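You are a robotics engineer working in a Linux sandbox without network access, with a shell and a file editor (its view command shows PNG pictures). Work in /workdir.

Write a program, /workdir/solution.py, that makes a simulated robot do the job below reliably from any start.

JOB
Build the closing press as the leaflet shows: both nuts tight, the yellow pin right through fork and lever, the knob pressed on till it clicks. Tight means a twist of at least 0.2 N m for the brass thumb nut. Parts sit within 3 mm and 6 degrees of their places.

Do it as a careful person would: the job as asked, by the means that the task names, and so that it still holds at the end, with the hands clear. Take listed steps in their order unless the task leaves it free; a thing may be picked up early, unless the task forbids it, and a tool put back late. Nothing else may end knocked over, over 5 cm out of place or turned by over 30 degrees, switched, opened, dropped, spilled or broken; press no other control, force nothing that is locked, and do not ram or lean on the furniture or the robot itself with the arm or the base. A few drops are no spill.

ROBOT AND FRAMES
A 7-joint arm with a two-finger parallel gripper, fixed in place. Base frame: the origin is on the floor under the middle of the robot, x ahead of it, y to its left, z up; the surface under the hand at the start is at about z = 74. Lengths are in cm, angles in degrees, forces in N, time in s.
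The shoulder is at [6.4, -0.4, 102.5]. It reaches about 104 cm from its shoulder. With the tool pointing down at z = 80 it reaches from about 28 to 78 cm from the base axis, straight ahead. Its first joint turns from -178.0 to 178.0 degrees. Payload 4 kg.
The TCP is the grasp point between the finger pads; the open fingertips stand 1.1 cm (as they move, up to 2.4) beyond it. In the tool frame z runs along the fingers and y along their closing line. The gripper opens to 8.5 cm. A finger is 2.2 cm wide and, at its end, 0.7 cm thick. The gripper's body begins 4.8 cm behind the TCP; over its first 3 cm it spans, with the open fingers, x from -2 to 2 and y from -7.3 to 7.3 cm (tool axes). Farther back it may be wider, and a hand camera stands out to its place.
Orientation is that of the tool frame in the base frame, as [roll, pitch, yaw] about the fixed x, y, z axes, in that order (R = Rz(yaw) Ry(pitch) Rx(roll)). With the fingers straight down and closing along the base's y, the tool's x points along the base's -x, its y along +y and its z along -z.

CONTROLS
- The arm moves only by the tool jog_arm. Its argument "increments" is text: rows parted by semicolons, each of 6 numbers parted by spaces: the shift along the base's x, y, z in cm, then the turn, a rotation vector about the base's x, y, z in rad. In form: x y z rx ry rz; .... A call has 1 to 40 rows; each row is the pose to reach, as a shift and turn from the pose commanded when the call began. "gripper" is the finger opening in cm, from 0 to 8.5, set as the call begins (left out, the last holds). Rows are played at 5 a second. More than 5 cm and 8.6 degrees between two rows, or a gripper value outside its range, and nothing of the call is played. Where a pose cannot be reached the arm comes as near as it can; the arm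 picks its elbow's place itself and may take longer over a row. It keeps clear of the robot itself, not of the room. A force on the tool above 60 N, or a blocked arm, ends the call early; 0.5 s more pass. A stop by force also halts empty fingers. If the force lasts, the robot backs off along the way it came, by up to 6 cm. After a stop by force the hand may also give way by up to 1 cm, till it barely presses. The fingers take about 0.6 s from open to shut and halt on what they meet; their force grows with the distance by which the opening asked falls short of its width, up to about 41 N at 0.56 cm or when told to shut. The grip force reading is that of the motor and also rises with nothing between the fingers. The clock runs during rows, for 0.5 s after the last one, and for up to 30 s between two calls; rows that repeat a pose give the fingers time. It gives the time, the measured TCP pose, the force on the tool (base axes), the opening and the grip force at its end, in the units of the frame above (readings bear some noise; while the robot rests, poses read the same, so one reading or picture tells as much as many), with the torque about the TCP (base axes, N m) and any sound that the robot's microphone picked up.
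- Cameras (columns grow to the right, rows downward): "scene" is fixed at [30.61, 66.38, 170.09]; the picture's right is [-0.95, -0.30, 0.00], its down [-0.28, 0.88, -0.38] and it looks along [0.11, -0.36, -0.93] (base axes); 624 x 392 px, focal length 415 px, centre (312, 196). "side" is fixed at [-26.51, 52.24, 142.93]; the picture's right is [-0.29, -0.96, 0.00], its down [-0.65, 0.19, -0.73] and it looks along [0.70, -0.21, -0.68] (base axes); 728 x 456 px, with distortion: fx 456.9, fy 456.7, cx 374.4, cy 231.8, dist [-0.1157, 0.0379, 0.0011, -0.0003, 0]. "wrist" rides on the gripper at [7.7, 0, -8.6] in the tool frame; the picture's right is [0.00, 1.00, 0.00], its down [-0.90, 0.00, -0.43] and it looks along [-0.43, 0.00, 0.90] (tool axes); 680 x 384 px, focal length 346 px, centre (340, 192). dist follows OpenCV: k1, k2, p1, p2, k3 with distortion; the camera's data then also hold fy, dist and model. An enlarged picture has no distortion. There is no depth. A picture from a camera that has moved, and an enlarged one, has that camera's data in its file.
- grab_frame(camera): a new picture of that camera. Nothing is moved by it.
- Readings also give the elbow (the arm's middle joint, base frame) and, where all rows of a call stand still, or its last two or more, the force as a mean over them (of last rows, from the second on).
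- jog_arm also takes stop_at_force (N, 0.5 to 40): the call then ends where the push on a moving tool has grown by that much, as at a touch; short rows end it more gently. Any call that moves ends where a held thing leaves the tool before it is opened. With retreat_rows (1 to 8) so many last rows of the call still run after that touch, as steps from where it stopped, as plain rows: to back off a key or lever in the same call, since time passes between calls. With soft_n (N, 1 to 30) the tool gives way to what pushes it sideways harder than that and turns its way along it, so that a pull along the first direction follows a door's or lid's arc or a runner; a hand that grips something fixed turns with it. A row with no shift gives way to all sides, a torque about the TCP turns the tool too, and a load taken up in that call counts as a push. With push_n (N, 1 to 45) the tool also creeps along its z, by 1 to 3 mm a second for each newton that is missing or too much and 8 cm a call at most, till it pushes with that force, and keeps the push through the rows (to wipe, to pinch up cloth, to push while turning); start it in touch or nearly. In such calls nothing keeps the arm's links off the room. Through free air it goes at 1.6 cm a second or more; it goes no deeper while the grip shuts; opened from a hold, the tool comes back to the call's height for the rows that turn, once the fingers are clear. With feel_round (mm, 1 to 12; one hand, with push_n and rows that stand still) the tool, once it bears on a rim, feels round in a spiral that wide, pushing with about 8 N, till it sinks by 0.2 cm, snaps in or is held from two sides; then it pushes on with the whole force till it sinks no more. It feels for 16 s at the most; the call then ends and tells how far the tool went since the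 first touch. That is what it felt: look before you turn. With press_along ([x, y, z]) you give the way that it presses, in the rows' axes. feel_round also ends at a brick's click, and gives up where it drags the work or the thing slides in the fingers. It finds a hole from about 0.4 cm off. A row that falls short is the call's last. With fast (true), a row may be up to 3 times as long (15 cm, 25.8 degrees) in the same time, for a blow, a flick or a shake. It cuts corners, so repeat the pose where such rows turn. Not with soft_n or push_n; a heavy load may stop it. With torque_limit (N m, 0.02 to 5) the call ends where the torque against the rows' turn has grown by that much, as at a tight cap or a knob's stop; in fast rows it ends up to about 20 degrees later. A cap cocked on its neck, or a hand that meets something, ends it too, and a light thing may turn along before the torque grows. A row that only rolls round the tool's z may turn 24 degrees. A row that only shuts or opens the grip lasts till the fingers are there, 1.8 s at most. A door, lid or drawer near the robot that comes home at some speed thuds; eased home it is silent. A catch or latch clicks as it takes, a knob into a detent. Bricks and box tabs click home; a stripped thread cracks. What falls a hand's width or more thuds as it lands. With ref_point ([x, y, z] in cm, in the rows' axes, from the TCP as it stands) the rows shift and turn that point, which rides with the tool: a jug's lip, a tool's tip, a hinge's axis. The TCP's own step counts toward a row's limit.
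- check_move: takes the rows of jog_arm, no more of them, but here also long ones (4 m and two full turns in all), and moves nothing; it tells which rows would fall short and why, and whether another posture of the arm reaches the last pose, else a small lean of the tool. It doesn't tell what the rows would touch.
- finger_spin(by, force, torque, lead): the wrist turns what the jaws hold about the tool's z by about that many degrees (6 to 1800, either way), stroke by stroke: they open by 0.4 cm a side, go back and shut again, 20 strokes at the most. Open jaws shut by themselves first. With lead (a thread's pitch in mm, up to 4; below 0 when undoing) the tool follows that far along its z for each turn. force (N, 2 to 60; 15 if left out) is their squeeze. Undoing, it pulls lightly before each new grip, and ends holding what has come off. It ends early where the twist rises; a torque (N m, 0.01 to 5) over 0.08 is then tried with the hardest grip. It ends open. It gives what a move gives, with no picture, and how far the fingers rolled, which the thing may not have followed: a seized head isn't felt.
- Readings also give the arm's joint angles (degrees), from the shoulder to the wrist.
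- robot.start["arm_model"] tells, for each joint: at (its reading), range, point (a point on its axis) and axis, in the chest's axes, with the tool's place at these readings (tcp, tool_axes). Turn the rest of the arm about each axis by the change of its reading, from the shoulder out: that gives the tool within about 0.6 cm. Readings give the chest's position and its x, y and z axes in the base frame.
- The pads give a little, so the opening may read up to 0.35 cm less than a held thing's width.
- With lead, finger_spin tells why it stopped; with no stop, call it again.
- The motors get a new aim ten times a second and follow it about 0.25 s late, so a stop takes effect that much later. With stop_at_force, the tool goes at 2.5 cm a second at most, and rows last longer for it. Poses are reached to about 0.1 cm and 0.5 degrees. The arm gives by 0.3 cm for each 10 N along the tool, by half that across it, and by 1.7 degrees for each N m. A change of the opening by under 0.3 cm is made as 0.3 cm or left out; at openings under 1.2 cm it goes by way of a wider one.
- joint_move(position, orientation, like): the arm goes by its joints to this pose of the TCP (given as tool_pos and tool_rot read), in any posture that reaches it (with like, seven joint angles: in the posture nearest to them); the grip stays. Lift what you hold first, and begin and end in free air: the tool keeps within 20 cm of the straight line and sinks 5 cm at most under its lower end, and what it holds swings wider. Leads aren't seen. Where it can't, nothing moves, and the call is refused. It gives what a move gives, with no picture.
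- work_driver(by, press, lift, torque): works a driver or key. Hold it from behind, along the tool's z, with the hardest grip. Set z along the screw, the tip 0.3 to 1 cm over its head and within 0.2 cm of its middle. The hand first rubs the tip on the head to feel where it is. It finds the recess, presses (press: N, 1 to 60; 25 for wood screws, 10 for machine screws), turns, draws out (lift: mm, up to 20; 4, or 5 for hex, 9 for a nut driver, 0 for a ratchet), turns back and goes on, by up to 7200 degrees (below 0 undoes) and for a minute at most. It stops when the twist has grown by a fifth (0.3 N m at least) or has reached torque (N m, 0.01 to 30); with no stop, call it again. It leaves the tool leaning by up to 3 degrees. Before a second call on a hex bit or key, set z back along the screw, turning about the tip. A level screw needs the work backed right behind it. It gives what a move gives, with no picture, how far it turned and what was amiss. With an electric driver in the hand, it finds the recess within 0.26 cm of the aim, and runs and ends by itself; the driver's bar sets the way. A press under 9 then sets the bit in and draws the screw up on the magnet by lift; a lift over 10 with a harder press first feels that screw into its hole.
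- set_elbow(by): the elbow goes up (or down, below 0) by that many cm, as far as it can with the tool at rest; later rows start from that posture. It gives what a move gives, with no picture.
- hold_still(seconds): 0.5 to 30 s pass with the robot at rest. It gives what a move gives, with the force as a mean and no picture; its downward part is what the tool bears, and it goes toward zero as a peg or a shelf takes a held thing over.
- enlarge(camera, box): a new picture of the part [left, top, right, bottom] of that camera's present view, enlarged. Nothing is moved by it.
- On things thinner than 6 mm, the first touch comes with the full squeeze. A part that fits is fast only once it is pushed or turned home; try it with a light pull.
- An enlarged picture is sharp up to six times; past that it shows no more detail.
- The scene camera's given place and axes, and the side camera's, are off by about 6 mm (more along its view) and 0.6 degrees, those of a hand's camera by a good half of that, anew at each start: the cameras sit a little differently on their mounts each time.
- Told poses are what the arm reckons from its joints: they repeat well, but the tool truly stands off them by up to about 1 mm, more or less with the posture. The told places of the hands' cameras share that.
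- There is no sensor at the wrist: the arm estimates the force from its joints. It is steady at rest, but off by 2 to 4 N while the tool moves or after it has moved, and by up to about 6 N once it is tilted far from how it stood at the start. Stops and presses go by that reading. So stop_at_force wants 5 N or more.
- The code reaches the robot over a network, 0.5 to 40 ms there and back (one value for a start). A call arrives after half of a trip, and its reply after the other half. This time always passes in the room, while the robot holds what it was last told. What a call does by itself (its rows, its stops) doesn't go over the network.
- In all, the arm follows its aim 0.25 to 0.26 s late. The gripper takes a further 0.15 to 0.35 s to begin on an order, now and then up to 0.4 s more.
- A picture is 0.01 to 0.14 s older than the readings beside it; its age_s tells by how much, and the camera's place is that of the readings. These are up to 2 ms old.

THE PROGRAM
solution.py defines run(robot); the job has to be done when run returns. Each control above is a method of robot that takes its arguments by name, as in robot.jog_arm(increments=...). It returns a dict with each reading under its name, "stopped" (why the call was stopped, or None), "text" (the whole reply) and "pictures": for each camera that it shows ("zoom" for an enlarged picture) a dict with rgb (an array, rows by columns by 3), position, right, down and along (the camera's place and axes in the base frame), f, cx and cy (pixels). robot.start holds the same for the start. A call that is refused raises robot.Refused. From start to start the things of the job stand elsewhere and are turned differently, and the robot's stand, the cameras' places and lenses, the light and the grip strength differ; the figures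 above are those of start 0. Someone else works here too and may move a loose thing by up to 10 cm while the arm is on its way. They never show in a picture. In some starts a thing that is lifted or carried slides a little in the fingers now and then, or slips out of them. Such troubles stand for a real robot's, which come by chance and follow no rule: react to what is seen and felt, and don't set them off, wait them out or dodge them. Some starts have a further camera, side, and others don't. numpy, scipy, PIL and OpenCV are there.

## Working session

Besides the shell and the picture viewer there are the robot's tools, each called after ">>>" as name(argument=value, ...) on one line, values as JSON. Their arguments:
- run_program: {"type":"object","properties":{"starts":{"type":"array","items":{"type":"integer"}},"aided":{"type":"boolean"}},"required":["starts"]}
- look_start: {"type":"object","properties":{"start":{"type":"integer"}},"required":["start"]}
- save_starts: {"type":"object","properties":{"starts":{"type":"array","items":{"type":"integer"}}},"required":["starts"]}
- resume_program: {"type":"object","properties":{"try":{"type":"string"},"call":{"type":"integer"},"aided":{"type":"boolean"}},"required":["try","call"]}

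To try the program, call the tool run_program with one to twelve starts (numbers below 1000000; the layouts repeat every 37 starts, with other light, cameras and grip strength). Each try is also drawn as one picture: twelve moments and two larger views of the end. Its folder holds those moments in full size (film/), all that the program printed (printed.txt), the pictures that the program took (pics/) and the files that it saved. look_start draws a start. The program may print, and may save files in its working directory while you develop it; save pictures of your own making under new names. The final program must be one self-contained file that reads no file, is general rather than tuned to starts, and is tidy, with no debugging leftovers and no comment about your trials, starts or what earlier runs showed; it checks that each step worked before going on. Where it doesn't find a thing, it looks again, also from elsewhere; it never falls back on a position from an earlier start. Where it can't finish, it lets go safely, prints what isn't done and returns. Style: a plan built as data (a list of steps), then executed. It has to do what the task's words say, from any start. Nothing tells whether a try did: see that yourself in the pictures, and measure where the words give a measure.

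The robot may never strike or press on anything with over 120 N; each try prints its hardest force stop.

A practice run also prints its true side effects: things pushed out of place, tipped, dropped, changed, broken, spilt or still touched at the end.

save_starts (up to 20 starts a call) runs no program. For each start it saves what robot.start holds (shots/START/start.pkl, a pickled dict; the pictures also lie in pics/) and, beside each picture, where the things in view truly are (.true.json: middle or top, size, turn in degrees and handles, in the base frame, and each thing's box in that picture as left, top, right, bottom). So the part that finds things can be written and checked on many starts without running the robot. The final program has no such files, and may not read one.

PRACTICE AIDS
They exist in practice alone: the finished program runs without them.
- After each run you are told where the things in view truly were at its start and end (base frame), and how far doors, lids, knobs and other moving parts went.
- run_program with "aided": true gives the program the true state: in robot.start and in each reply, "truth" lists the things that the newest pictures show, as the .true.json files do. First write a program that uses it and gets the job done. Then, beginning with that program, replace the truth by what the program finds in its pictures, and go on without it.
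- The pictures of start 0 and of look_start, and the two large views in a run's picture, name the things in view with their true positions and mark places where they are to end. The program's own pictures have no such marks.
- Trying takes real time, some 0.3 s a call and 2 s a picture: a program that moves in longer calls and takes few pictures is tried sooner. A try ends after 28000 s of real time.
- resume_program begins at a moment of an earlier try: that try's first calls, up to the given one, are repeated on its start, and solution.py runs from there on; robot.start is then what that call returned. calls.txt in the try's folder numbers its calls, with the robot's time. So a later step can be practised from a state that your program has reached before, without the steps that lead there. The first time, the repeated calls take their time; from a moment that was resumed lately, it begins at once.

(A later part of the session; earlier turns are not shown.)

```bash
cd /workdir && cat src/40_hand.py src/50_bench.py src/60_grip.py
```

```text
# ---------------------------------------------------------------- the arm

class Trouble(Exception):
    """A step did not go as it should."""


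SHOULDER_AT = np.array([6.0, 0.0, 102.5])
UPPER_ARM, FOREARM, WRIST_TO_TCP = 42.1, 31.4, 30.95
NEAREST, FARTHEST, WRIST_BEND = 26.5, 71.5, 110
DOWN = pose(turn=180 * X)  # fingers down, the camera toward +x


def azimuth(point):
    return np.degrees(np.arctan2(*(point - SHOULDER_AT)[1::-1]))


def tool_pose(at, twist, lean=(0, 0, 0)):
    """Twist 0 has the camera away from the robot; the lean is a turn in axes that look away from the robot."""
    return pose(at, azimuth(at) * Z) @ pose(turn=lean) @ pose(turn=twist * Z) @ DOWN


def twist_and_lean(tool):
    local = pose(turn=-azimuth(tool[:3, 3]) * Z) @ tool @ DOWN
    lean = unit(np.cross(Z, local[:3, 2])) * angle_between(Z, local[:3, 2])
    return yaw_of(pose(turn=-lean) @ local), lean


def wrist_of(tool):
    return tool[:3, 3] - WRIST_TO_TCP * tool[:3, 2] - SHOULDER_AT


def reachable(tool):
    """Whether the arm reaches this pose with its elbow up and with room left in its joints."""
    wrist = wrist_of(tool)
    span = np.linalg.norm(wrist)
    if not NEAREST <= span <= FARTHEST:
        return False
    along = (span ** 2 + UPPER_ARM ** 2 - FOREARM ** 2) / (2 * span)
    up = unit(Z - unit(wrist) * unit(wrist)[2])
    elbow = along * unit(wrist) + np.sqrt(UPPER_ARM ** 2 - along ** 2) * up
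    return angle_between(wrist - elbow, tool[:3, 2]) <= WRIST_BEND


def drawn_in(tool):
    """The pose, shifted toward the robot where the arm is too short for it."""
    wrist = wrist_of(tool)
    excess = np.linalg.norm(wrist[:2]) - np.sqrt(FARTHEST ** 2 - wrist[2] ** 2)
    return shifted(tool, -max(excess, 0) * unit(wrist * (X + Y)))


class Hand:
    """The robot's moves and pictures, in poses."""

    def __init__(self, robot):
        self.robot, self.mount, self.grey = robot, np.eye(4), None
        self.ceiling = robot.start['tool_pos'][2]
        self.note(robot.start)
        self.aim = self.tool

    def note(self, reply):
        self.reply, self.opening = reply, reply['width']
        self.tool = pose(reply['tool_pos'])
        self.tool[:3, :3] = Rotation.from_euler('xyz', reply['tool_rot'], degrees=True).as_matrix()

    def call(self, name, **arguments):
        """A control that moves the arm by its own lights."""
        self.note(getattr(self.robot, name)(**arguments))
        self.aim = self.tool
        return self.reply

    def jog(self, path, **options):
        """Plays the poses as rows. Tells whether the last one was reached."""
        while path:
            count = sum(1 for _ in itertools.takewhile(lambda p: gap(p, self.aim)[1] < 165, path[:40]))
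            rows, path = path[:count], path[count:]
            start = self.aim
            steps = [[*(p - start)[:3, 3], *np.radians(turn_of(p @ inv(start)))] for p in rows]
            text = '; '.join(' '.join(f'{value:.5f}' for value in step) for step in steps)
            self.note(self.robot.jog_arm(increments=text, **options))
            distance, angle = gap(self.tool, rows[-1])
            if self.reply['stopped'] or distance > 1.2 or angle > 4:
                line = [blend(a, b, t) for a, b in zip([start, *rows], rows) for t in np.linspace(0, 1, 21)]
                nearest = min(line, key=lambda p: gap(p, self.tool)[0])
                self.aim = nearest if np.all(np.less(gap(nearest, self.tool), (0.3, 1.5))) else self.tool
                return False
            self.aim = rows[-1]
        return True

    def line(self, start, goal, step=4.0):
        distance, angle = gap(start, goal)
        count = int(max(distance / step, angle / 7.5)) + 1
        return [blend(start, goal, (k + 1) / count) for k in range(count)]

    def move(self, goal, step=4.0, **options):
        return self.jog(self.line(self.aim, goal, step), **options)

    def route(self, goal):
        """Up to the travelling level, round the robot and down again, the wrist never turning over its stop."""
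        ends = [drawn_in(shifted(p, max(self.ceiling - p[2, 3], 0) * Z)) for p in (self.aim, goal)]
        polar = []
        for end in ends:
            at, (twist, lean) = end[:3, 3], twist_and_lean(end)
            polar.append(np.r_[azimuth(at), np.linalg.norm((at - SHOULDER_AT)[:2]), at[2], twist, lean])
        polar[0][3] -= 360 * np.round((polar[0][3] - self.reply['joint angles'][6]) / 360)
        marks = [ends[0]]
        for share in np.linspace(0, 1, 13)[1:]:
            bearing, radius, z, twist, *lean = polar[0] + share * (polar[1] - polar[0])
            at = SHOULDER_AT * (X + Y) + apply(pose(turn=bearing * Z), [radius, 0, z])
            marks.append(drawn_in(tool_pose(at, twist, lean)))
        marks = [self.aim, *marks, goal]
        fine = [p for a, b in zip(marks, marks[1:]) for p in self.line(a, b, 0.5)]
        path = [self.aim]
        for here, ahead in zip(fine, fine[1:]):
            room = np.clip(0.8 + 0.7 * min(gap(here, self.aim)[0], gap(here, goal)[0]), 0, 4.5)
            if np.any(np.greater(gap(path[-1], ahead), (room, 8.2))):
                path.append(here)
        return [*path[1:], goal]

    def travel(self, goal, **options):
        """Goes there through free air. The arm may halt to keep clear of its own stand; then it goes on."""
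        for tries_left in (2, 1, 0):
            if self.jog(self.route(goal), **options):
                break
            if not tries_left or "robot's body" not in (self.reply['stopped'] or ''):
                raise Trouble(f"the arm did not get through ({self.reply['stopped'] or 'out of reach'})")
        self.aim = blend(self.aim, self.tool, 0.3 if np.all(np.less(gap(self.aim, self.tool), (0.2, 0.8))) else 1)

    def unfold(self):
        """Rises and takes the plain posture: elbow up, wrist well away from its stops."""
        at = SHOULDER_AT * (X + Y) + apply(pose(turn=azimuth(self.aim[:3, 3]) * Z), [46, 0, self.ceiling])
        twist = np.clip(self.reply['joint angles'][6], -100, 100)
        self.travel(tool_pose(at, twist), gripper=WIDE_OPEN)
        if abs(self.reply['joint angles'][2]) > 40:
            angles = Rotation.from_matrix(self.aim[:3, :3]).as_euler('xyz', degrees=True)
            with contextlib.suppress(self.robot.Refused):
                self.call('joint_move', position=at.tolist(), orientation=angles.tolist(),
                          like=[azimuth(at), 20, 0, 70, 0, 90, twist])

    def lift_elbow(self):
        if abs(self.reply['joint angles'][2]) > 30:
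            self.call('set_elbow', by=10)

    def bear(self, way, force, rows, **options):
        """Pushes that way with a steady force while the tool is free to give."""
        self.jog([self.aim] * rows, push_n=force, press_along=way.tolist(), **options)
        self.aim = self.tool if self.reply['stopped'] else shifted(self.tool, 0.03 * force * way)

    def grip(self, opening):
        self.jog([self.aim] * 4, gripper=float(opening))

    def fingers(self):
        """The hand as a body, for what it hides."""
        blocks = hand_blocks(self.opening, self.opening)[1:3]
        backs = [box(x, (s * (y[0] + 0.3), s * y[1]), z) for x, y, z in blocks for s in SIDES]
        return Body(pads(self.opening) + backs, self.tool)

    def picture(self, box):
        reply = self.robot.enlarge(camera='wrist', box=[float(edge) for edge in box])
        return View(reply['pictures']['zoom'], self.mount, self.grey)

    def close_up(self, points, margin=0.7):
        """A picture enlarged to hold these points and a margin (cm) round them."""
        p = apply(inv(self.tool @ WRIST_CAMERA @ self.mount), points)
        depth = np.maximum(p[:, 2:], 1)
        low, high = (np.clip(pick(FOCAL * (p[:, :2] + s * margin) / depth, axis=0) + PICTURE / 2, 0, PICTURE)
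                     for pick, s in ((np.min, -1), (np.max, 1)))
        half = PICTURE / 2 * max(*(high - low) / PICTURE, 0.3)
        middle = np.clip((low + high) / 2, half, PICTURE - half)
        return self.picture(np.round([*(middle - half), *(middle + half)]))
# ---------------------------------------------------------------- the bench

TABLE_GUESS = 74.0
OVER_FINGERS = (122, 0, 558, 245)  # the part of the wrist picture that the fingers stay out of
FINGERS = (110, 124, 570, 384)
WORK_AREA, WORK_HALF = (-3, -3, 0), (38, 30)  # round the base, in its frame
LEAFLETS_FROM, LEAFLET_SLOPE = 11, 2.05  # what stands that far behind the base is a leaflet, leaning back


Thing = namedtuple('Thing', 'part pose')


def body_of(thing):
    return Body(thing.part.solids, thing.pose)


def middle_of(thing):
    return apply(thing.pose, np.mean([s.mid for s in thing.part.solids], axis=0))


class Bench:
    """What the robot knows of the table, and the looks that it takes."""

    def __init__(self, hand):
        self.hand = hand
        self.frame = pose(TABLE_GUESS * Z)
        self.built, self.loose = [], []

    def look(self, point, twist, distance, lean=(0, 0, 0), **options):
        """A picture of that point from the travelling level or above, the tool leaning as far as the reach asks."""
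        ray = WRIST_CAMERA[:3, :3] @ unit(np.r_[np.reshape(OVER_FINGERS, (2, 2)).mean(0) - PICTURE / 2, FOCAL])
        for extra in sorted(range(-50, 41, 5), key=abs):
            tool = tool_pose(point, twist, np.add(lean, extra * Y)) @ pose(-WRIST_CAMERA[:3, 3] - distance * ray)
            along = tool[:3, :3] @ ray
            tool = shifted(tool, along * max(self.hand.ceiling - tool[2, 3], 0) / along[2])
            if reachable(tool):
                self.hand.travel(tool, **options)
                self.hand.lift_elbow()
                return self.hand.picture(OVER_FINGERS)
        raise Trouble('no place to look from')

    def find_base(self):
        hand = self.hand
        hand.ceiling = TABLE_GUESS + 40
        hand.unfold()
        first = azimuth(hand.aim[:3, 3])
        for bearing in (first + turn for turn in (0, 40, -40, 80, -80, 120, -120)):
            if abs(bearing) > 120:
                continue
            centre = pose(SHOULDER_AT * (X + Y) + TABLE_GUESS * Z, bearing * Z) @ pose(56 * X)
            wide = self.look(centre[:3, 3], 0, 66)
            for guess, score in Plan([wide], centre, (24, 40), 0.25).spot(BASE, UPRIGHT, 2):
                if score > 0.3 and self.confirm_base(guess):
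                    return
        raise Trouble('the base of the press is not to be seen')

    def confirm_base(self, guess):
        """Checks the guess from near by; then measures the base and the camera's mount together."""
        hand = self.hand
        if guess[:2, 1] @ (guess[:3, 3] - SHOULDER_AT)[:2] < 0:
            guess = turned(guess, 180 * Z)
        views = [self.look(guess[:3, 3], 0, 48)]
        fit = fit_body(views, Body(BASE.solids, guess), (1.2, 1.2, 0.6, 0, 0, 4))
        if fit.score < 0.6:
            return False
        hand.ceiling = fit.pose[2, 3] + 23
        middle = fit.pose[:3, 3] + 3 * Z
        views += [self.look(middle, *how) for how in (
            (-60, 42, -22 * X), (-100, 29), (0, 29, -25 * Y), (100, 29), (60, 42, 22 * X))]
        fingers = hand.picture(FINGERS)
        fingers.told = inv(hand.tool) @ fingers.told
        hand.mount, self.frame = calibrate(views, [(fingers, hand.opening)], fit.pose, np.eye(4))
        plate = apply(self.frame, [(x, y, PLATE) for x in (-3, 0, 3) for y in (-3, 3)])
        hand.grey = np.median([v.tones(v.project(plate)) for v in views], axis=(0, 1))
        self.built = [Thing(BASE, self.frame)]
        return True

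    def candidates(self, views, plan, part, rest, taken):
        """Where the part may lie that way, the likeliest first, leaving out the room of the things `taken`."""
        found = []
        for at, edges in plan.spot(part, rest, 10):
            middle = middle_of(Thing(part, at))
            column = middle + np.arange(-2, 3)[:, None] * Z
            if all(body_of(other).distance(column).min() > 0.3 for other in taken):
                found.append((edges * (0.3 + colour_share(views, Body(part.solids, at))), at))
        return [Thing(part, at) for merit, at in sorted(found, key=lambda f: -f[0]) if merit > 0.4]

    def survey(self, wanted):
        """Looks over the whole work area and notes where the wanted parts lie."""
        spots = [(x, y) for x in (-23, -2, 19) for y in (-16, 9)]
        views = [self.look(apply(self.frame, [x, y, 0]), twist, 42)
                 for twist, order in ((80, spots), (-80, spots[::-1])) for x, y in order]
        fine, coarse = (Plan(views, self.frame @ pose(WORK_AREA), WORK_HALF, cell) for cell in (0.14, 0.25))
        self.loose = []
        for part in PLAINEST_FIRST:
            count = sum(p is part for p in wanted)
            if count:
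                plan = coarse if part in (RAM, BRIDGE, LEVER) else fine
                self.loose += self.candidates(views, plan, part, part.rests[0], self.built + self.loose)[:count]

    def examine(self, thing):
        """Looks at a noted thing from three sides. Gives it as it lies now (or None), and what stands round it."""
        part, middle = thing.part, middle_of(thing)
        side = np.sign(self.hand.reply['joint angles'][6]) or 1
        views = [self.look(middle, side * twist, 33, gripper=WIDE_OPEN) for twist in (95, 0, -95)]
        self.loose = [other for other in self.loose if other is not thing]
        patch = self.frame @ pose(apply(inv(self.frame), middle) * (X + Y))
        twins = [other for other in self.loose if other.part is part]
        for guess in self.guesses(views, patch, thing, self.built + twins):
            others = [body_of(o) for o in self.built + self.loose if gap(o.pose, guess.pose)[0] < 14]
            turn = 0 if guess.pose[2, 2] ** 2 > 0.9 and not part.fold else 5
            fit = fit_body(views, body_of(guess), (0.3, 0.3, 0.1, 0, 0, turn), others, pivot=pose(middle_of(guess)))
            found = Thing(part, fit.pose)
            if fit.score > 0.55 and colour_share(views, body_of(found), others) > 0.3:
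                self.loose.append(found)
                return found, self.obstacles(views, found)
        return None, None

    def guesses(self, views, patch, thing, taken):
        yield thing
        plan = Plan(views, patch, (16, 16), 0.14)
        for rest in thing.part.rests:
            yield from self.candidates(views, plan, thing.part, rest, taken)[:3]

    def obstacles(self, views, thing):
        """Points on all that stands near the thing: the known bodies, and the room that no view sees through."""
        known = [other for other in self.built + self.loose if gap(other.pose, thing.pose)[0] < 30]
        steps, levels = np.arange(-14, 14.1, 0.4), np.arange(0.4, 16, 0.5)
        grid = np.stack(np.meshgrid(steps, steps, levels, indexing='ij'), -1)
        local = grid + apply(inv(self.frame), middle_of(thing)) * (X + Y)
        grid = apply(self.frame, local)
        seen, free = np.zeros((2, *grid.shape[:3]), int)
        for view in views:
            pixels = view.project(grid)
            shown = view.shows(pixels)
            columns, rows = np.rint(pixels[shown]).astype(int).T
            seen += shown
            free[shown] |= ~strange_pixels(view, [body_of(other) for other in known])[rows, columns]
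        full = (seen > 1) & ~free.astype(bool)
        foot = full[:, :, :2].any(2)
        inside = 0.4 * cv2.distanceTransform(foot.astype(np.uint8), cv2.DIST_L2, 3)
        behind = steps - np.maximum.accumulate(np.where(free[:, :, :2].all(2), steps, -20), axis=1)
        tallest = np.where(local[:, :, 0, 1] > LEAFLETS_FROM, 1 + LEAFLET_SLOPE * behind, 6 + 1.4 * inside)
        full &= levels < (tallest * foot)[..., None]
        shell = full & ~ndimage.binary_erosion(full, border_value=1)
        return np.vstack([grid[shell], *(body_of(other).skin() for other in known if other is not thing)])


def strange_pixels(view, bodies):
    """Where a view shows neither the table, nor what lies beyond its edge, nor one of these bodies."""
    def disc(size):
        return cv2.getStructuringElement(cv2.MORPH_ELLIPSE, (size, size))

    def hull(mask, pixels):
        cv2.fillConvexPoly(mask, cv2.convexHull(np.clip(pixels, -3000, 3000).astype(np.int32)), 1)

    mat = cv2.morphologyEx(view.has_colour('mat').astype(np.uint8), cv2.MORPH_OPEN, disc(3))
    table, known = np.zeros((2, *mat.shape), np.uint8)
    hull(table, np.argwhere(mat)[:, ::-1] if mat.any() else np.zeros((1, 2)))
    pale = view.has_colour('steel') & (view.tones()[..., 2] - view.grey[2] > -0.4)
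    pale = cv2.morphologyEx(cv2.morphologyEx(pale.astype(np.uint8), cv2.MORPH_OPEN, disc(5)), cv2.MORPH_CLOSE, disc(61))
    for body in bodies:
        for solid in body.solids:
            hull(known, view.project(apply(body.pose, solid.skin())))
    strange = (table | pale) & (1 - mat) & (1 - cv2.dilate(known, disc(13)))
    return cv2.morphologyEx(strange, cv2.MORPH_OPEN, disc(7)).astype(bool)
# ---------------------------------------------------------------- choosing a grip

PLAY = 1.0  # how much wider than a part the fingers open
MARGINS = np.array([0.12, 0.15, 0.3, 0.4, 0.4, 0.4, 0.4, 0.4, 0.5])  # the least room round each of hand_blocks
LEANS = range(-50, 51, 5)

# tool: the pose that takes the part; in_hand: the part in the tool frame; seat: the part where it is let go.
Grip = namedtuple('Grip', 'cost tool width in_hand seat')


def effort(tool, width, obstacles, table):
    """How awkward a tool pose is, with the fingers round a part of that width; inf where it cannot be."""
    if not reachable(tool):
        return np.inf
    blocks = hand_blocks(width, width + PLAY)
    ends = blocks.copy()
    ends[:, 1, 0] = -ends[:, 1, 1]
    if tool[2, 3] + (ends * tool[2, :3, None]).min(2).sum(1).min() < table + 0.1:
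        return np.inf
    local = apply(inv(tool), obstacles)
    local[:, 1] = np.abs(local[:, 1])
    outside = np.maximum(blocks[:, None, :, 0] - local, local - blocks[:, None, :, 1]).clip(0)
    room = (np.sqrt(np.einsum('ijk,ijk->ij', outside, outside).min(1, initial=99)) / MARGINS).min()
    if room < 1:
        return np.inf
    twist, lean = twist_and_lean(tool)
    stretch = np.linalg.norm(wrist_of(tool))
    return (np.linalg.norm(lean) + 40 / min(room, 5) + 0.02 * abs(twist) + 0.6 * max(abs(twist) - 120, 0)
            + 2 * max(stretch - FARTHEST + 3, NEAREST + 2 - stretch, 0))


def holds(thing, table):
    """The tool poses that have the part between level pads: (tool, width, the part in the tool frame)."""
    part, at = thing
    if part.fold:
        closings = [(s * at[:3, axis], width) for axis, width in part.widths.items() for s in SIDES
                    if abs(at[2, axis]) < 0.2]
    elif at[2, 2] ** 2 > 0.9:
        closings = [(pose(turn=yaw * Z)[:3, 1], part.widths[1]) for yaw in range(0, 360, 15)]
    else:
        closings = [(s * np.cross(Z, at[:3, 2]), part.widths[1]) for s in SIDES]
    for closing, width in closings:
        y = unit(closing * (X + Y))
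        for lean in LEANS:
            tool = np.eye(4)
            tool[:3] = np.column_stack([np.cross(y, -Z), y, -Z, apply(at, part.hold)])
            tool = tool @ pose(turn=lean * Y)
            lowest = tool[2, 3] - 1.1 * abs(np.sin(np.radians(lean))) - PAD_POINT * np.cos(np.radians(lean))
            tool = shifted(tool, max(table + 0.16 - lowest, 0) * Z) @ pose((PAD_POINT - fingertip(width)) * Z)
            in_hand = inv(tool) @ at
            if not part.fold:
                in_hand = in_hand @ pose(turn=np.degrees(np.arctan2(-in_hand[1, 0], in_hand[1, 1])) * Z)
            yield tool, width, in_hand


def best_grip(thing, around, seats, seat_effort, table):
    """The grip that is least awkward at both ends, or None. seat_effort(tool, width) rates the far end."""
    best, far_end = None, {}
    near = around[np.linalg.norm(around - middle_of(thing), axis=1) < 22]
    for tool, width, in_hand in sorted(holds(thing, table), key=lambda hold: hold[0][2, 2]):
        if best and 8 + angle_between(tool[:3, 2], -Z) + 8 > best.cost:
            break
        cost = effort(tool, width, near, table)
        if np.isfinite(cost):
            key = tuple(np.round(in_hand, 2).flat)
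            if key not in far_end:
                far_end[key] = min(((seat_effort(seat @ inv(in_hand), width), k) for k, seat in enumerate(seats)))
            more, index = far_end[key]
            if cost + more < (best.cost if best else np.inf):
                best = Grip(cost + more, tool, width, in_hand, seats[index])
    return best
```

```bash
cd /workdir && cat x/log.py res.sh lg.sh build.sh show.py sub.py x/res.py x/arg.py dev.py; ls runs
```

```text
import pickle as _pickle, sys as _sys, time as _time, traceback as _tb
np.set_printoptions(precision=2, suppress=True, linewidth=200)
_log = open('log.txt', 'w', buffering=1)
_S = dict(calls=0, pics=0, fits=[], builder=None, truth=None)
def note(*a):
    print(*[np.round(x, 3) if isinstance(x, (float, np.ndarray)) else x for x in a], file=_log)
_KIND = {'brass die': DIE, 'ram bar': RAM, 'black punch': PUNCH, 'blue bridge': BRIDGE, 'push rod': ROD, 'steel lever': LEVER,
         'yellow pivot pin': PIN, 'return spring': SPRING, 'red spacer': SPACER, 'black ball knob': KNOB, 'brass thumb nut': NUT}
_CENTRE = {'die': (0, 0, 1.1), 'ram bar': (0, 0, .7), 'punch': (0, 0, 1.9), 'bridge': (0, 1.75, 2.5), 'push rod': (0, 0, 1.95), 'lever': (0, -5.25, 1.35),
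           'pin': (0, 0, 1.9), 'spring': (0, 0, 2.25), 'spacer': (0, 0, 1.05), 'knob': (0, 0, 1.25), 'thumb nut': (0, 0, .75)}
def _truth_of(part, at):
    c = apply(at, _CENTRE[part.name]); T = [t for t in _S['truth'] or [] if _KIND.get(t['name']) is part]
    if not T: return ''
    t = min(T, key=lambda t: np.linalg.norm(c - t['centre']))
    T = _S['builder'].hand.tool
    if _sys._getframe(2).f_code.co_name == '<genexpr>': return f"inhand err {T[:3, :3].T @ (t['centre'] - c)} at {apply(inv(T), t['centre']).round(2)} tilt {t.get('tilt')}"
    return f"truth-fit {np.round(t['centre'] - c, 2)} tilt {t.get('tilt')} yaw {t.get('yaw')}"
class _Robot:
    def __init__(s, r): s.r = r; s.start = r.start; s.Refused = r.Refused
    def __getattr__(s, n):
        def f(**k):
            r = getattr(s.r, n)(**k); _S['calls'] += 1
            if r.get('truth'): _S['truth'] = r['truth']
            if n == 'enlarge': _S['pics'] += 1
            elif n != 'check_move':
                who = '<'.join(fr.name for fr in _tb.extract_stack()[-2:-7:-1] if fr.name not in ('jog', 'move', 'call', 'run', 'f', '_run'))
                extra = {a: (np.round(b, 2).tolist()) for a, b in k.items() if a not in ('increments', 'like', 'orientation', 'press_along')}
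                std = ('stopped', 'text', 'time_s', 'tool_pos', 'tool_rot', 'wrist_force', 'moment', 'width', 'grasp_force', 'joint angles', 'elbow', 'truth', 'pictures', 'chest position', 'chest axes', 'mean force', "joints allow a turn about the tool's z of")
                odd = {a: b for a, b in r.items() if a not in std and not a.startswith('stopped in')}
                if ('look' not in who and 'travel' not in who) or r['stopped'] or r.get('heard') or abs(r['joint angles'][2]) > 60:
                    note(f"  #{_S['calls']} t{r['time_s']:.0f} {n if n != 'jog_arm' else ''} {who} {extra or ''} p{r['tool_pos']} F{r['wrist_force']} w{r['width']} q3={r['joint angles'][2]:.0f} q7={r['joint angles'][6]:.0f}", (r['stopped'] or '').replace("the force on the tool changed by as much as was asked; the commanded pose now lies on the row's line, as far along as the tool got", 'touch'), odd or '')
            return r
        return f
_View_init = View.__init__
def _vi(s, *a, **k): _View_init(s, *a, **k); s.number = _S['pics']
View.__init__ = _vi
_fit_body = fit_body
def _name(solids): return next((p for p in [BASE] + PLAINEST_FIRST if p.solids is solids), None)
def fit_body(views, body, spread, others=(), rounds=2, pivot=None):
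    fit = _fit_body(views, body, spread, others, rounds, pivot)
    who = _sys._getframe(1).f_code.co_name; part = _name(body.solids)
    if who != 'calibrate':
        pv = pose(body.pose[:3, 3]) if pivot is None else pivot; d = inv(pv) @ fit.pose @ inv(body.pose) @ pv
        note(f" fit{len(_S['fits'])} {who} {part and part.name} score {fit.score:.2f} n{fit.count} d{d[:3, 3].round(2)} r{turn_of(d).round(1)}", _truth_of(part, fit.pose) if part and part is not BASE else '')
        _S['fits'].append(dict(who=who, part=part and part.name, pics=[v.number for v in views], cams=[v.pose for v in views], grey=views[0].grey, pose=body.pose, spread=spread, pivot=pivot, fit=tuple(fit),
                               others=[((_name(o.solids).name if _name(o.solids) else _S['builder'].hand.opening), o.pose) for o in others]))
    return fit
_B_init = Builder.__init__
def _bi(s, r): _B_init(s, r); _S['builder'] = s
Builder.__init__ = _bi
_best = best_grip
def best_grip(thing, around, *a):
    t = _time.process_time(); g = _best(thing, around, *a)
    if g: note(' grip cost %.0f' % g.cost, 'pick', np.hstack(twist_and_lean(g.tool))[:3].round(), 'place', np.hstack(twist_and_lean(g.seat @ inv(g.in_hand)))[:3].round(), 'r', np.linalg.norm((g.tool[:3, 3] - SHOULDER_AT)[:2]), len(around), 'cpu', _time.process_time() - t)
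    else: note(' no grip'); _pickle.dump((thing.part.name, thing.pose, around), open('nogrip.pkl', 'wb'))
    return g
_T_init = Trouble.__init__
def _ti(s, *a): note('TROUBLE', *a); Exception.__init__(s, *a)
Trouble.__init__ = _ti
_PARTS = {p.name: p for p in [BASE] + PLAINEST_FIRST}
def _dump(b, tag):
    th = lambda L: [(t.part.name, t.pose) for t in L]
    _pickle.dump(dict(call=_S['calls'], frame=b.bench.frame, built=th(b.bench.built), loose=th(b.bench.loose), mount=b.hand.mount, grey=b.hand.grey, ceiling=b.hand.ceiling, aim=b.hand.aim,
                      held=b.held and th([b.held]), width=b.width), open(f'state_{tag}.pkl', 'wb'))
def _restore(b, run, tag):
    d = _pickle.load(open(f'/workdir/runs/{run}/state_{tag}.pkl', 'rb')); th = lambda L: [Thing(_PARTS[n], p) for n, p in L]
    b.bench.frame, b.bench.built, b.bench.loose = d['frame'], th(d['built']), th(d['loose'])
    b.hand.mount, b.hand.grey, b.hand.ceiling, b.hand.aim = d['mount'], d['grey'], d['ceiling'], d['aim']
    b.held, b.width = d['held'] and th(d['held'])[0], d['width']; _S['calls'] = d['call']
_do_step = do_step
def do_step(b, index):
    note('STEP', index, PLAN[index].name, 'call', _S['calls']); _dump(b, index); _do_step(b, index); _dump(b, index + 1); note('DONE', index, 'call', _S['calls'])
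_run = run
def run(robot):
    t = _time.time()
    try: _run(_Robot(robot))
    except Trouble as e: print('Trouble', e)
    finally:
        b = _S['builder']
        _pickle.dump(dict(pics=_S["pics"], fits=_S["fits"], frame=b.bench.frame, mount=b.hand.mount), open('fits.pkl', 'wb'))
        print('real', round(_time.time() - t), 'cpu', round(_time.process_time()), 'pics', _S['pics'])
#!/bin/bash
# res.sh RUN FROM TO [extra files]: build a program that goes on from step FROM of that run
cd /workdir; echo "RUN, FROM, TO = '$1', $2, $3" > x/arg.py; r=$1; f=$2; shift 3; ./build.sh x/log.py x/arg.py x/res.py "$@" >/dev/null
python3 -c "import pickle; print('call', pickle.load(open('runs/$r/state_$f.pkl','rb'))['call'])"
#!/bin/bash
# lg.sh RUN [width]: the log without the routine moves
grep -v "#.* line_up<\|let_go<\|travel<look\|#.* take<fetch\|grip<take\|^DONE" /workdir/runs/$1/log.txt | sed 's/<do_step//g; s/stop_at_force/saf/; s/; the commanded pose is now the measured one//; s/<genexpr>/held/; s/  */ /g' | cut -c1-${2:-210}
#!/bin/bash
# usage: build.sh [extra dev files...]
cd /workdir
python3 - "$@" <<'P'
import glob,sys
files=sorted(glob.glob('src/*.py'))+sys.argv[1:]
open('solution.py','w').write('\n\n\n'.join(open(f).read().strip('\n') for f in files)+'\n')
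P
python3 -m py_compile solution.py && wc -l solution.py
"""show.py run idx... : overlays of logged fits"""
from dev import *
PARTS={p.name:p for p in [BASE]+PLAINEST_FIRST}
def fingers_body(w,P):
    h=Hand.__new__(Hand); h.opening=w; h.tool=P; return h.fingers()
def getfit(run,i):
    D=pickle.load(open(f'/workdir/runs/{run}/fits.pkl','rb')); f=D['fits'][i]
    fs=sorted(glob.glob(f'/workdir/runs/{run}/pics/*zoom.png'),key=lambda s:int(os.path.basename(s).split('_')[0]))
    V=[]
    for n,c in zip(f['pics'],f['cams']):
        v=load(fs[n-1+(len(fs)-D.get("pics",len(fs)))],None,f['grey']); v.pose=c; V.append(v)
    O=[Body(PARTS[n].solids,p) if isinstance(n,str) else fingers_body(n,p) for n,p in f['others']]
    return f,V,O,PARTS[f['part']]
if __name__=='__main__':
    run=sys.argv[1]; ims=[];lab=[]
    for a in sys.argv[2:]:
        if '_' in a: run=a; continue
        f,V,O,part=getfit(run,int(a))
        for v in V: ims.append(draw(v,[Body(part.solids,f['fit'][0])],O)); lab.append(f"{run} {a} {f['who']} {f['fit'][1]:.2f}")
    mont(ims,3,'/workdir/v/a.png',1,lab)
def sub(f,a,b):
    f='/workdir/'+f; s=open(f).read(); assert s.count(a)==1,(f,s.count(a),a); open(f,'w').write(s.replace(a,b))
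def cut(f,a,e,b=''):
    f='/workdir/'+f; s=open(f).read(); i=s.index(a); j=s.index(e,i+1) if e else len(s); open(f,'w').write(s[:i]+b+s[j:])
G,M,V,S,H,B,R,U,L=['src/10_geom.py','src/20_models.py','src/30_vision.py','src/35_spot.py','src/40_hand.py','src/50_bench.py','src/60_grip.py','src/70_build.py','x/log.py']
def run(robot):
    b = Builder(_Robot(robot)); _restore(b, RUN, FROM)
    try:
        for index in range(FROM, TO): do_step(b, index)
    except Trouble as e: print('Trouble', e)
    finally: _pickle.dump(dict(pics=_S['pics'], fits=_S['fits'], frame=b.bench.frame, mount=b.hand.mount), open('fits.pkl', 'wb'))
RUN, FROM, TO = '018_start7', 8, 12
import glob,json,pickle,os,sys
import numpy as np
np.set_printoptions(precision=3,suppress=True,linewidth=170)
for _f in sorted(glob.glob('/workdir/src/*.py')): exec(compile(open(_f).read(),_f,'exec'))
from mont import mont
def loadpic(f):
    j=json.load(open(f[:-3]+'json')); j['rgb']=cv2.imread(f)[:,:,::-1].copy(); return j
def load(f,mount=None,grey=None): return View(loadpic(f),mount,grey)
def draw(view,bodies,others=(),k=1,im=None,col=(0,255,255)):
    if im is None: im=cv2.resize(view.rgb[:,:,::-1],None,fx=k,fy=k,interpolation=cv2.INTER_CUBIC)
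    for b in bodies:
        e=Edges(view,b,others,3)
        if not len(e.points): continue
        o,w=e.match(np.zeros(len(e.points)),1.6)
        for p,ww in zip(e.pixels,w):
            cv2.circle(im,tuple(np.rint(((p+0.5)*k-0.5)*8).astype(int).tolist()),7,col if ww>0.2 else (255,0,255),-1,cv2.LINE_AA,3)
    return im
import inspect
def shape_fit(views,fn,P,pspread,mount=None,fixed=(),sig=0.1,iters=5,others=(),per_view=0.02):
    allp={k:v.default for k,v in inspect.signature(fn).parameters.items()}
    names=[k for k in allp if k not in fixed]
    d=np.array([allp[k] for k in names],float); ps=np.maximum(np.array(pspread,float),1e-5)
    nv=len(views); offs=np.zeros((nv,3)); cams=[v.pose for v in views]
    mk=lambda d: fn(**{**allp,**dict(zip(names,d))})
    for it in range(iters):
        S=mk(d);E=[];J=[];idx=[]
        for k,v in enumerate(views):
            v.pose=shifted(cams[k],offs[k]); e=Edges(v,Body(S,P),others,8,900)
            if not len(e.points): continue
            eye=apply(inv(P),v.eye); step=max(3/v.scale(P[:3,3]),sum(s.half.sum() for s in S if s.drawn)*3/900)
            al=lambda S:np.vstack([s.outline(eye,step)[0] for s in S if s.drawn])
            A=al(S); j=np.array([np.argmin(np.abs(A-p).sum(1)) for p in e.points]); cols=[]
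            for h in np.eye(len(d))*1e-6:
                B=al(mk(d+h)); sg=1
                if len(B)!=len(A): B=al(mk(d-h)); sg=-1
                cols.append(sg*(B[j]-A[j])/1e-6 if len(B)==len(A) else 0*A[j])
            E.append(e);idx.append(k);J.append(np.stack(cols,-1))
        def travel(x):
            P2=P@pose(x[:3],x[3:6]); o=x[6+len(d):].reshape(-1,3)
            return [((e.view.project(apply(P2,e.points+j@x[6:6+len(d)]),shifted(cams[k],offs[k]+o[k]))-e.pixels)*e.normals).sum(1) for e,j,k in zip(E,J,idx)]
        sp=np.r_[ps,np.full(len(d),sig),np.full(3*nv,max(per_view,1e-5))]
        x=refine(E,travel,np.zeros(len(sp)),sp,(4,3,2,1.5,1) if it<2 else (1.5,1,0.8))
        P=P@pose(x[:3],x[3:6]); d=d+x[6:6+len(d)]; offs+=x[6+len(d):].reshape(-1,3)
    for k,v in enumerate(views): v.pose=shifted(cams[k],offs[k])
    print({k:round(float(a),3) for k,a in zip(names,d)},' pose',P[:3,3],turn_of(P))
    return mk(d),P
KIND={'brass die':DIE,'ram bar':RAM,'black punch':PUNCH,'blue bridge':BRIDGE,'push rod':ROD,'steel lever':LEVER,'yellow pivot pin':PIN,'return spring':SPRING,'red spacer':SPACER,'black ball knob':KNOB,'brass thumb nut':NUT}
def truth_pose(t,z=74.0):
    k=KIND[t['name']]; P=pose([*t['centre'][:2],z],t['yaw']*Z)
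    if k is BRIDGE: P=P@pose(-1.75*Y)
    if k is LEVER: P=P@pose(5.25*Y)
    if k is PIN: P=P@PIN.rests[0]
    return P
def survey_of(run):
    S=pickle.load(open(f'/workdir/runs/{run}/state.pkl','rb'))
    fs=sorted(glob.glob(f'/workdir/runs/{run}/pics/*zoom.png'))
    S['views']=[load(f,S['mount']) for f in fs[-12:]]; S['cal']=[load(f,S['mount']) for f in fs[-19:-13]]
    g=np.median([np.median(v.tones(v.project(apply(S['frame'],[(x,y,1.6) for x in(-3,0,3) for y in(-3,3)]))),0) for v in S['cal']],0)
    for v in S['views']+S['cal']: v.grey=g
    S['parts']=[(KIND[t['name']],truth_pose(t,S['frame'][2,3])) for t in S['truth'] if t['name'] in KIND]
    return S
003_start3
004_start3
005_start3
006_start3
007_start3
008_start10
009_start10
010_start13
010_start16
010_start3
011_start0
011_start13
011_start16
011_start20
011_start23
011_start33
011_start7
011_start8
012_start3
013_start3
014_start3
015_start3
016_start3
016_start7
017_start0
017_start7
018_start0
018_start7
019_start7
020_start0
021_start0
022_start7
023_start7
024_start7
```

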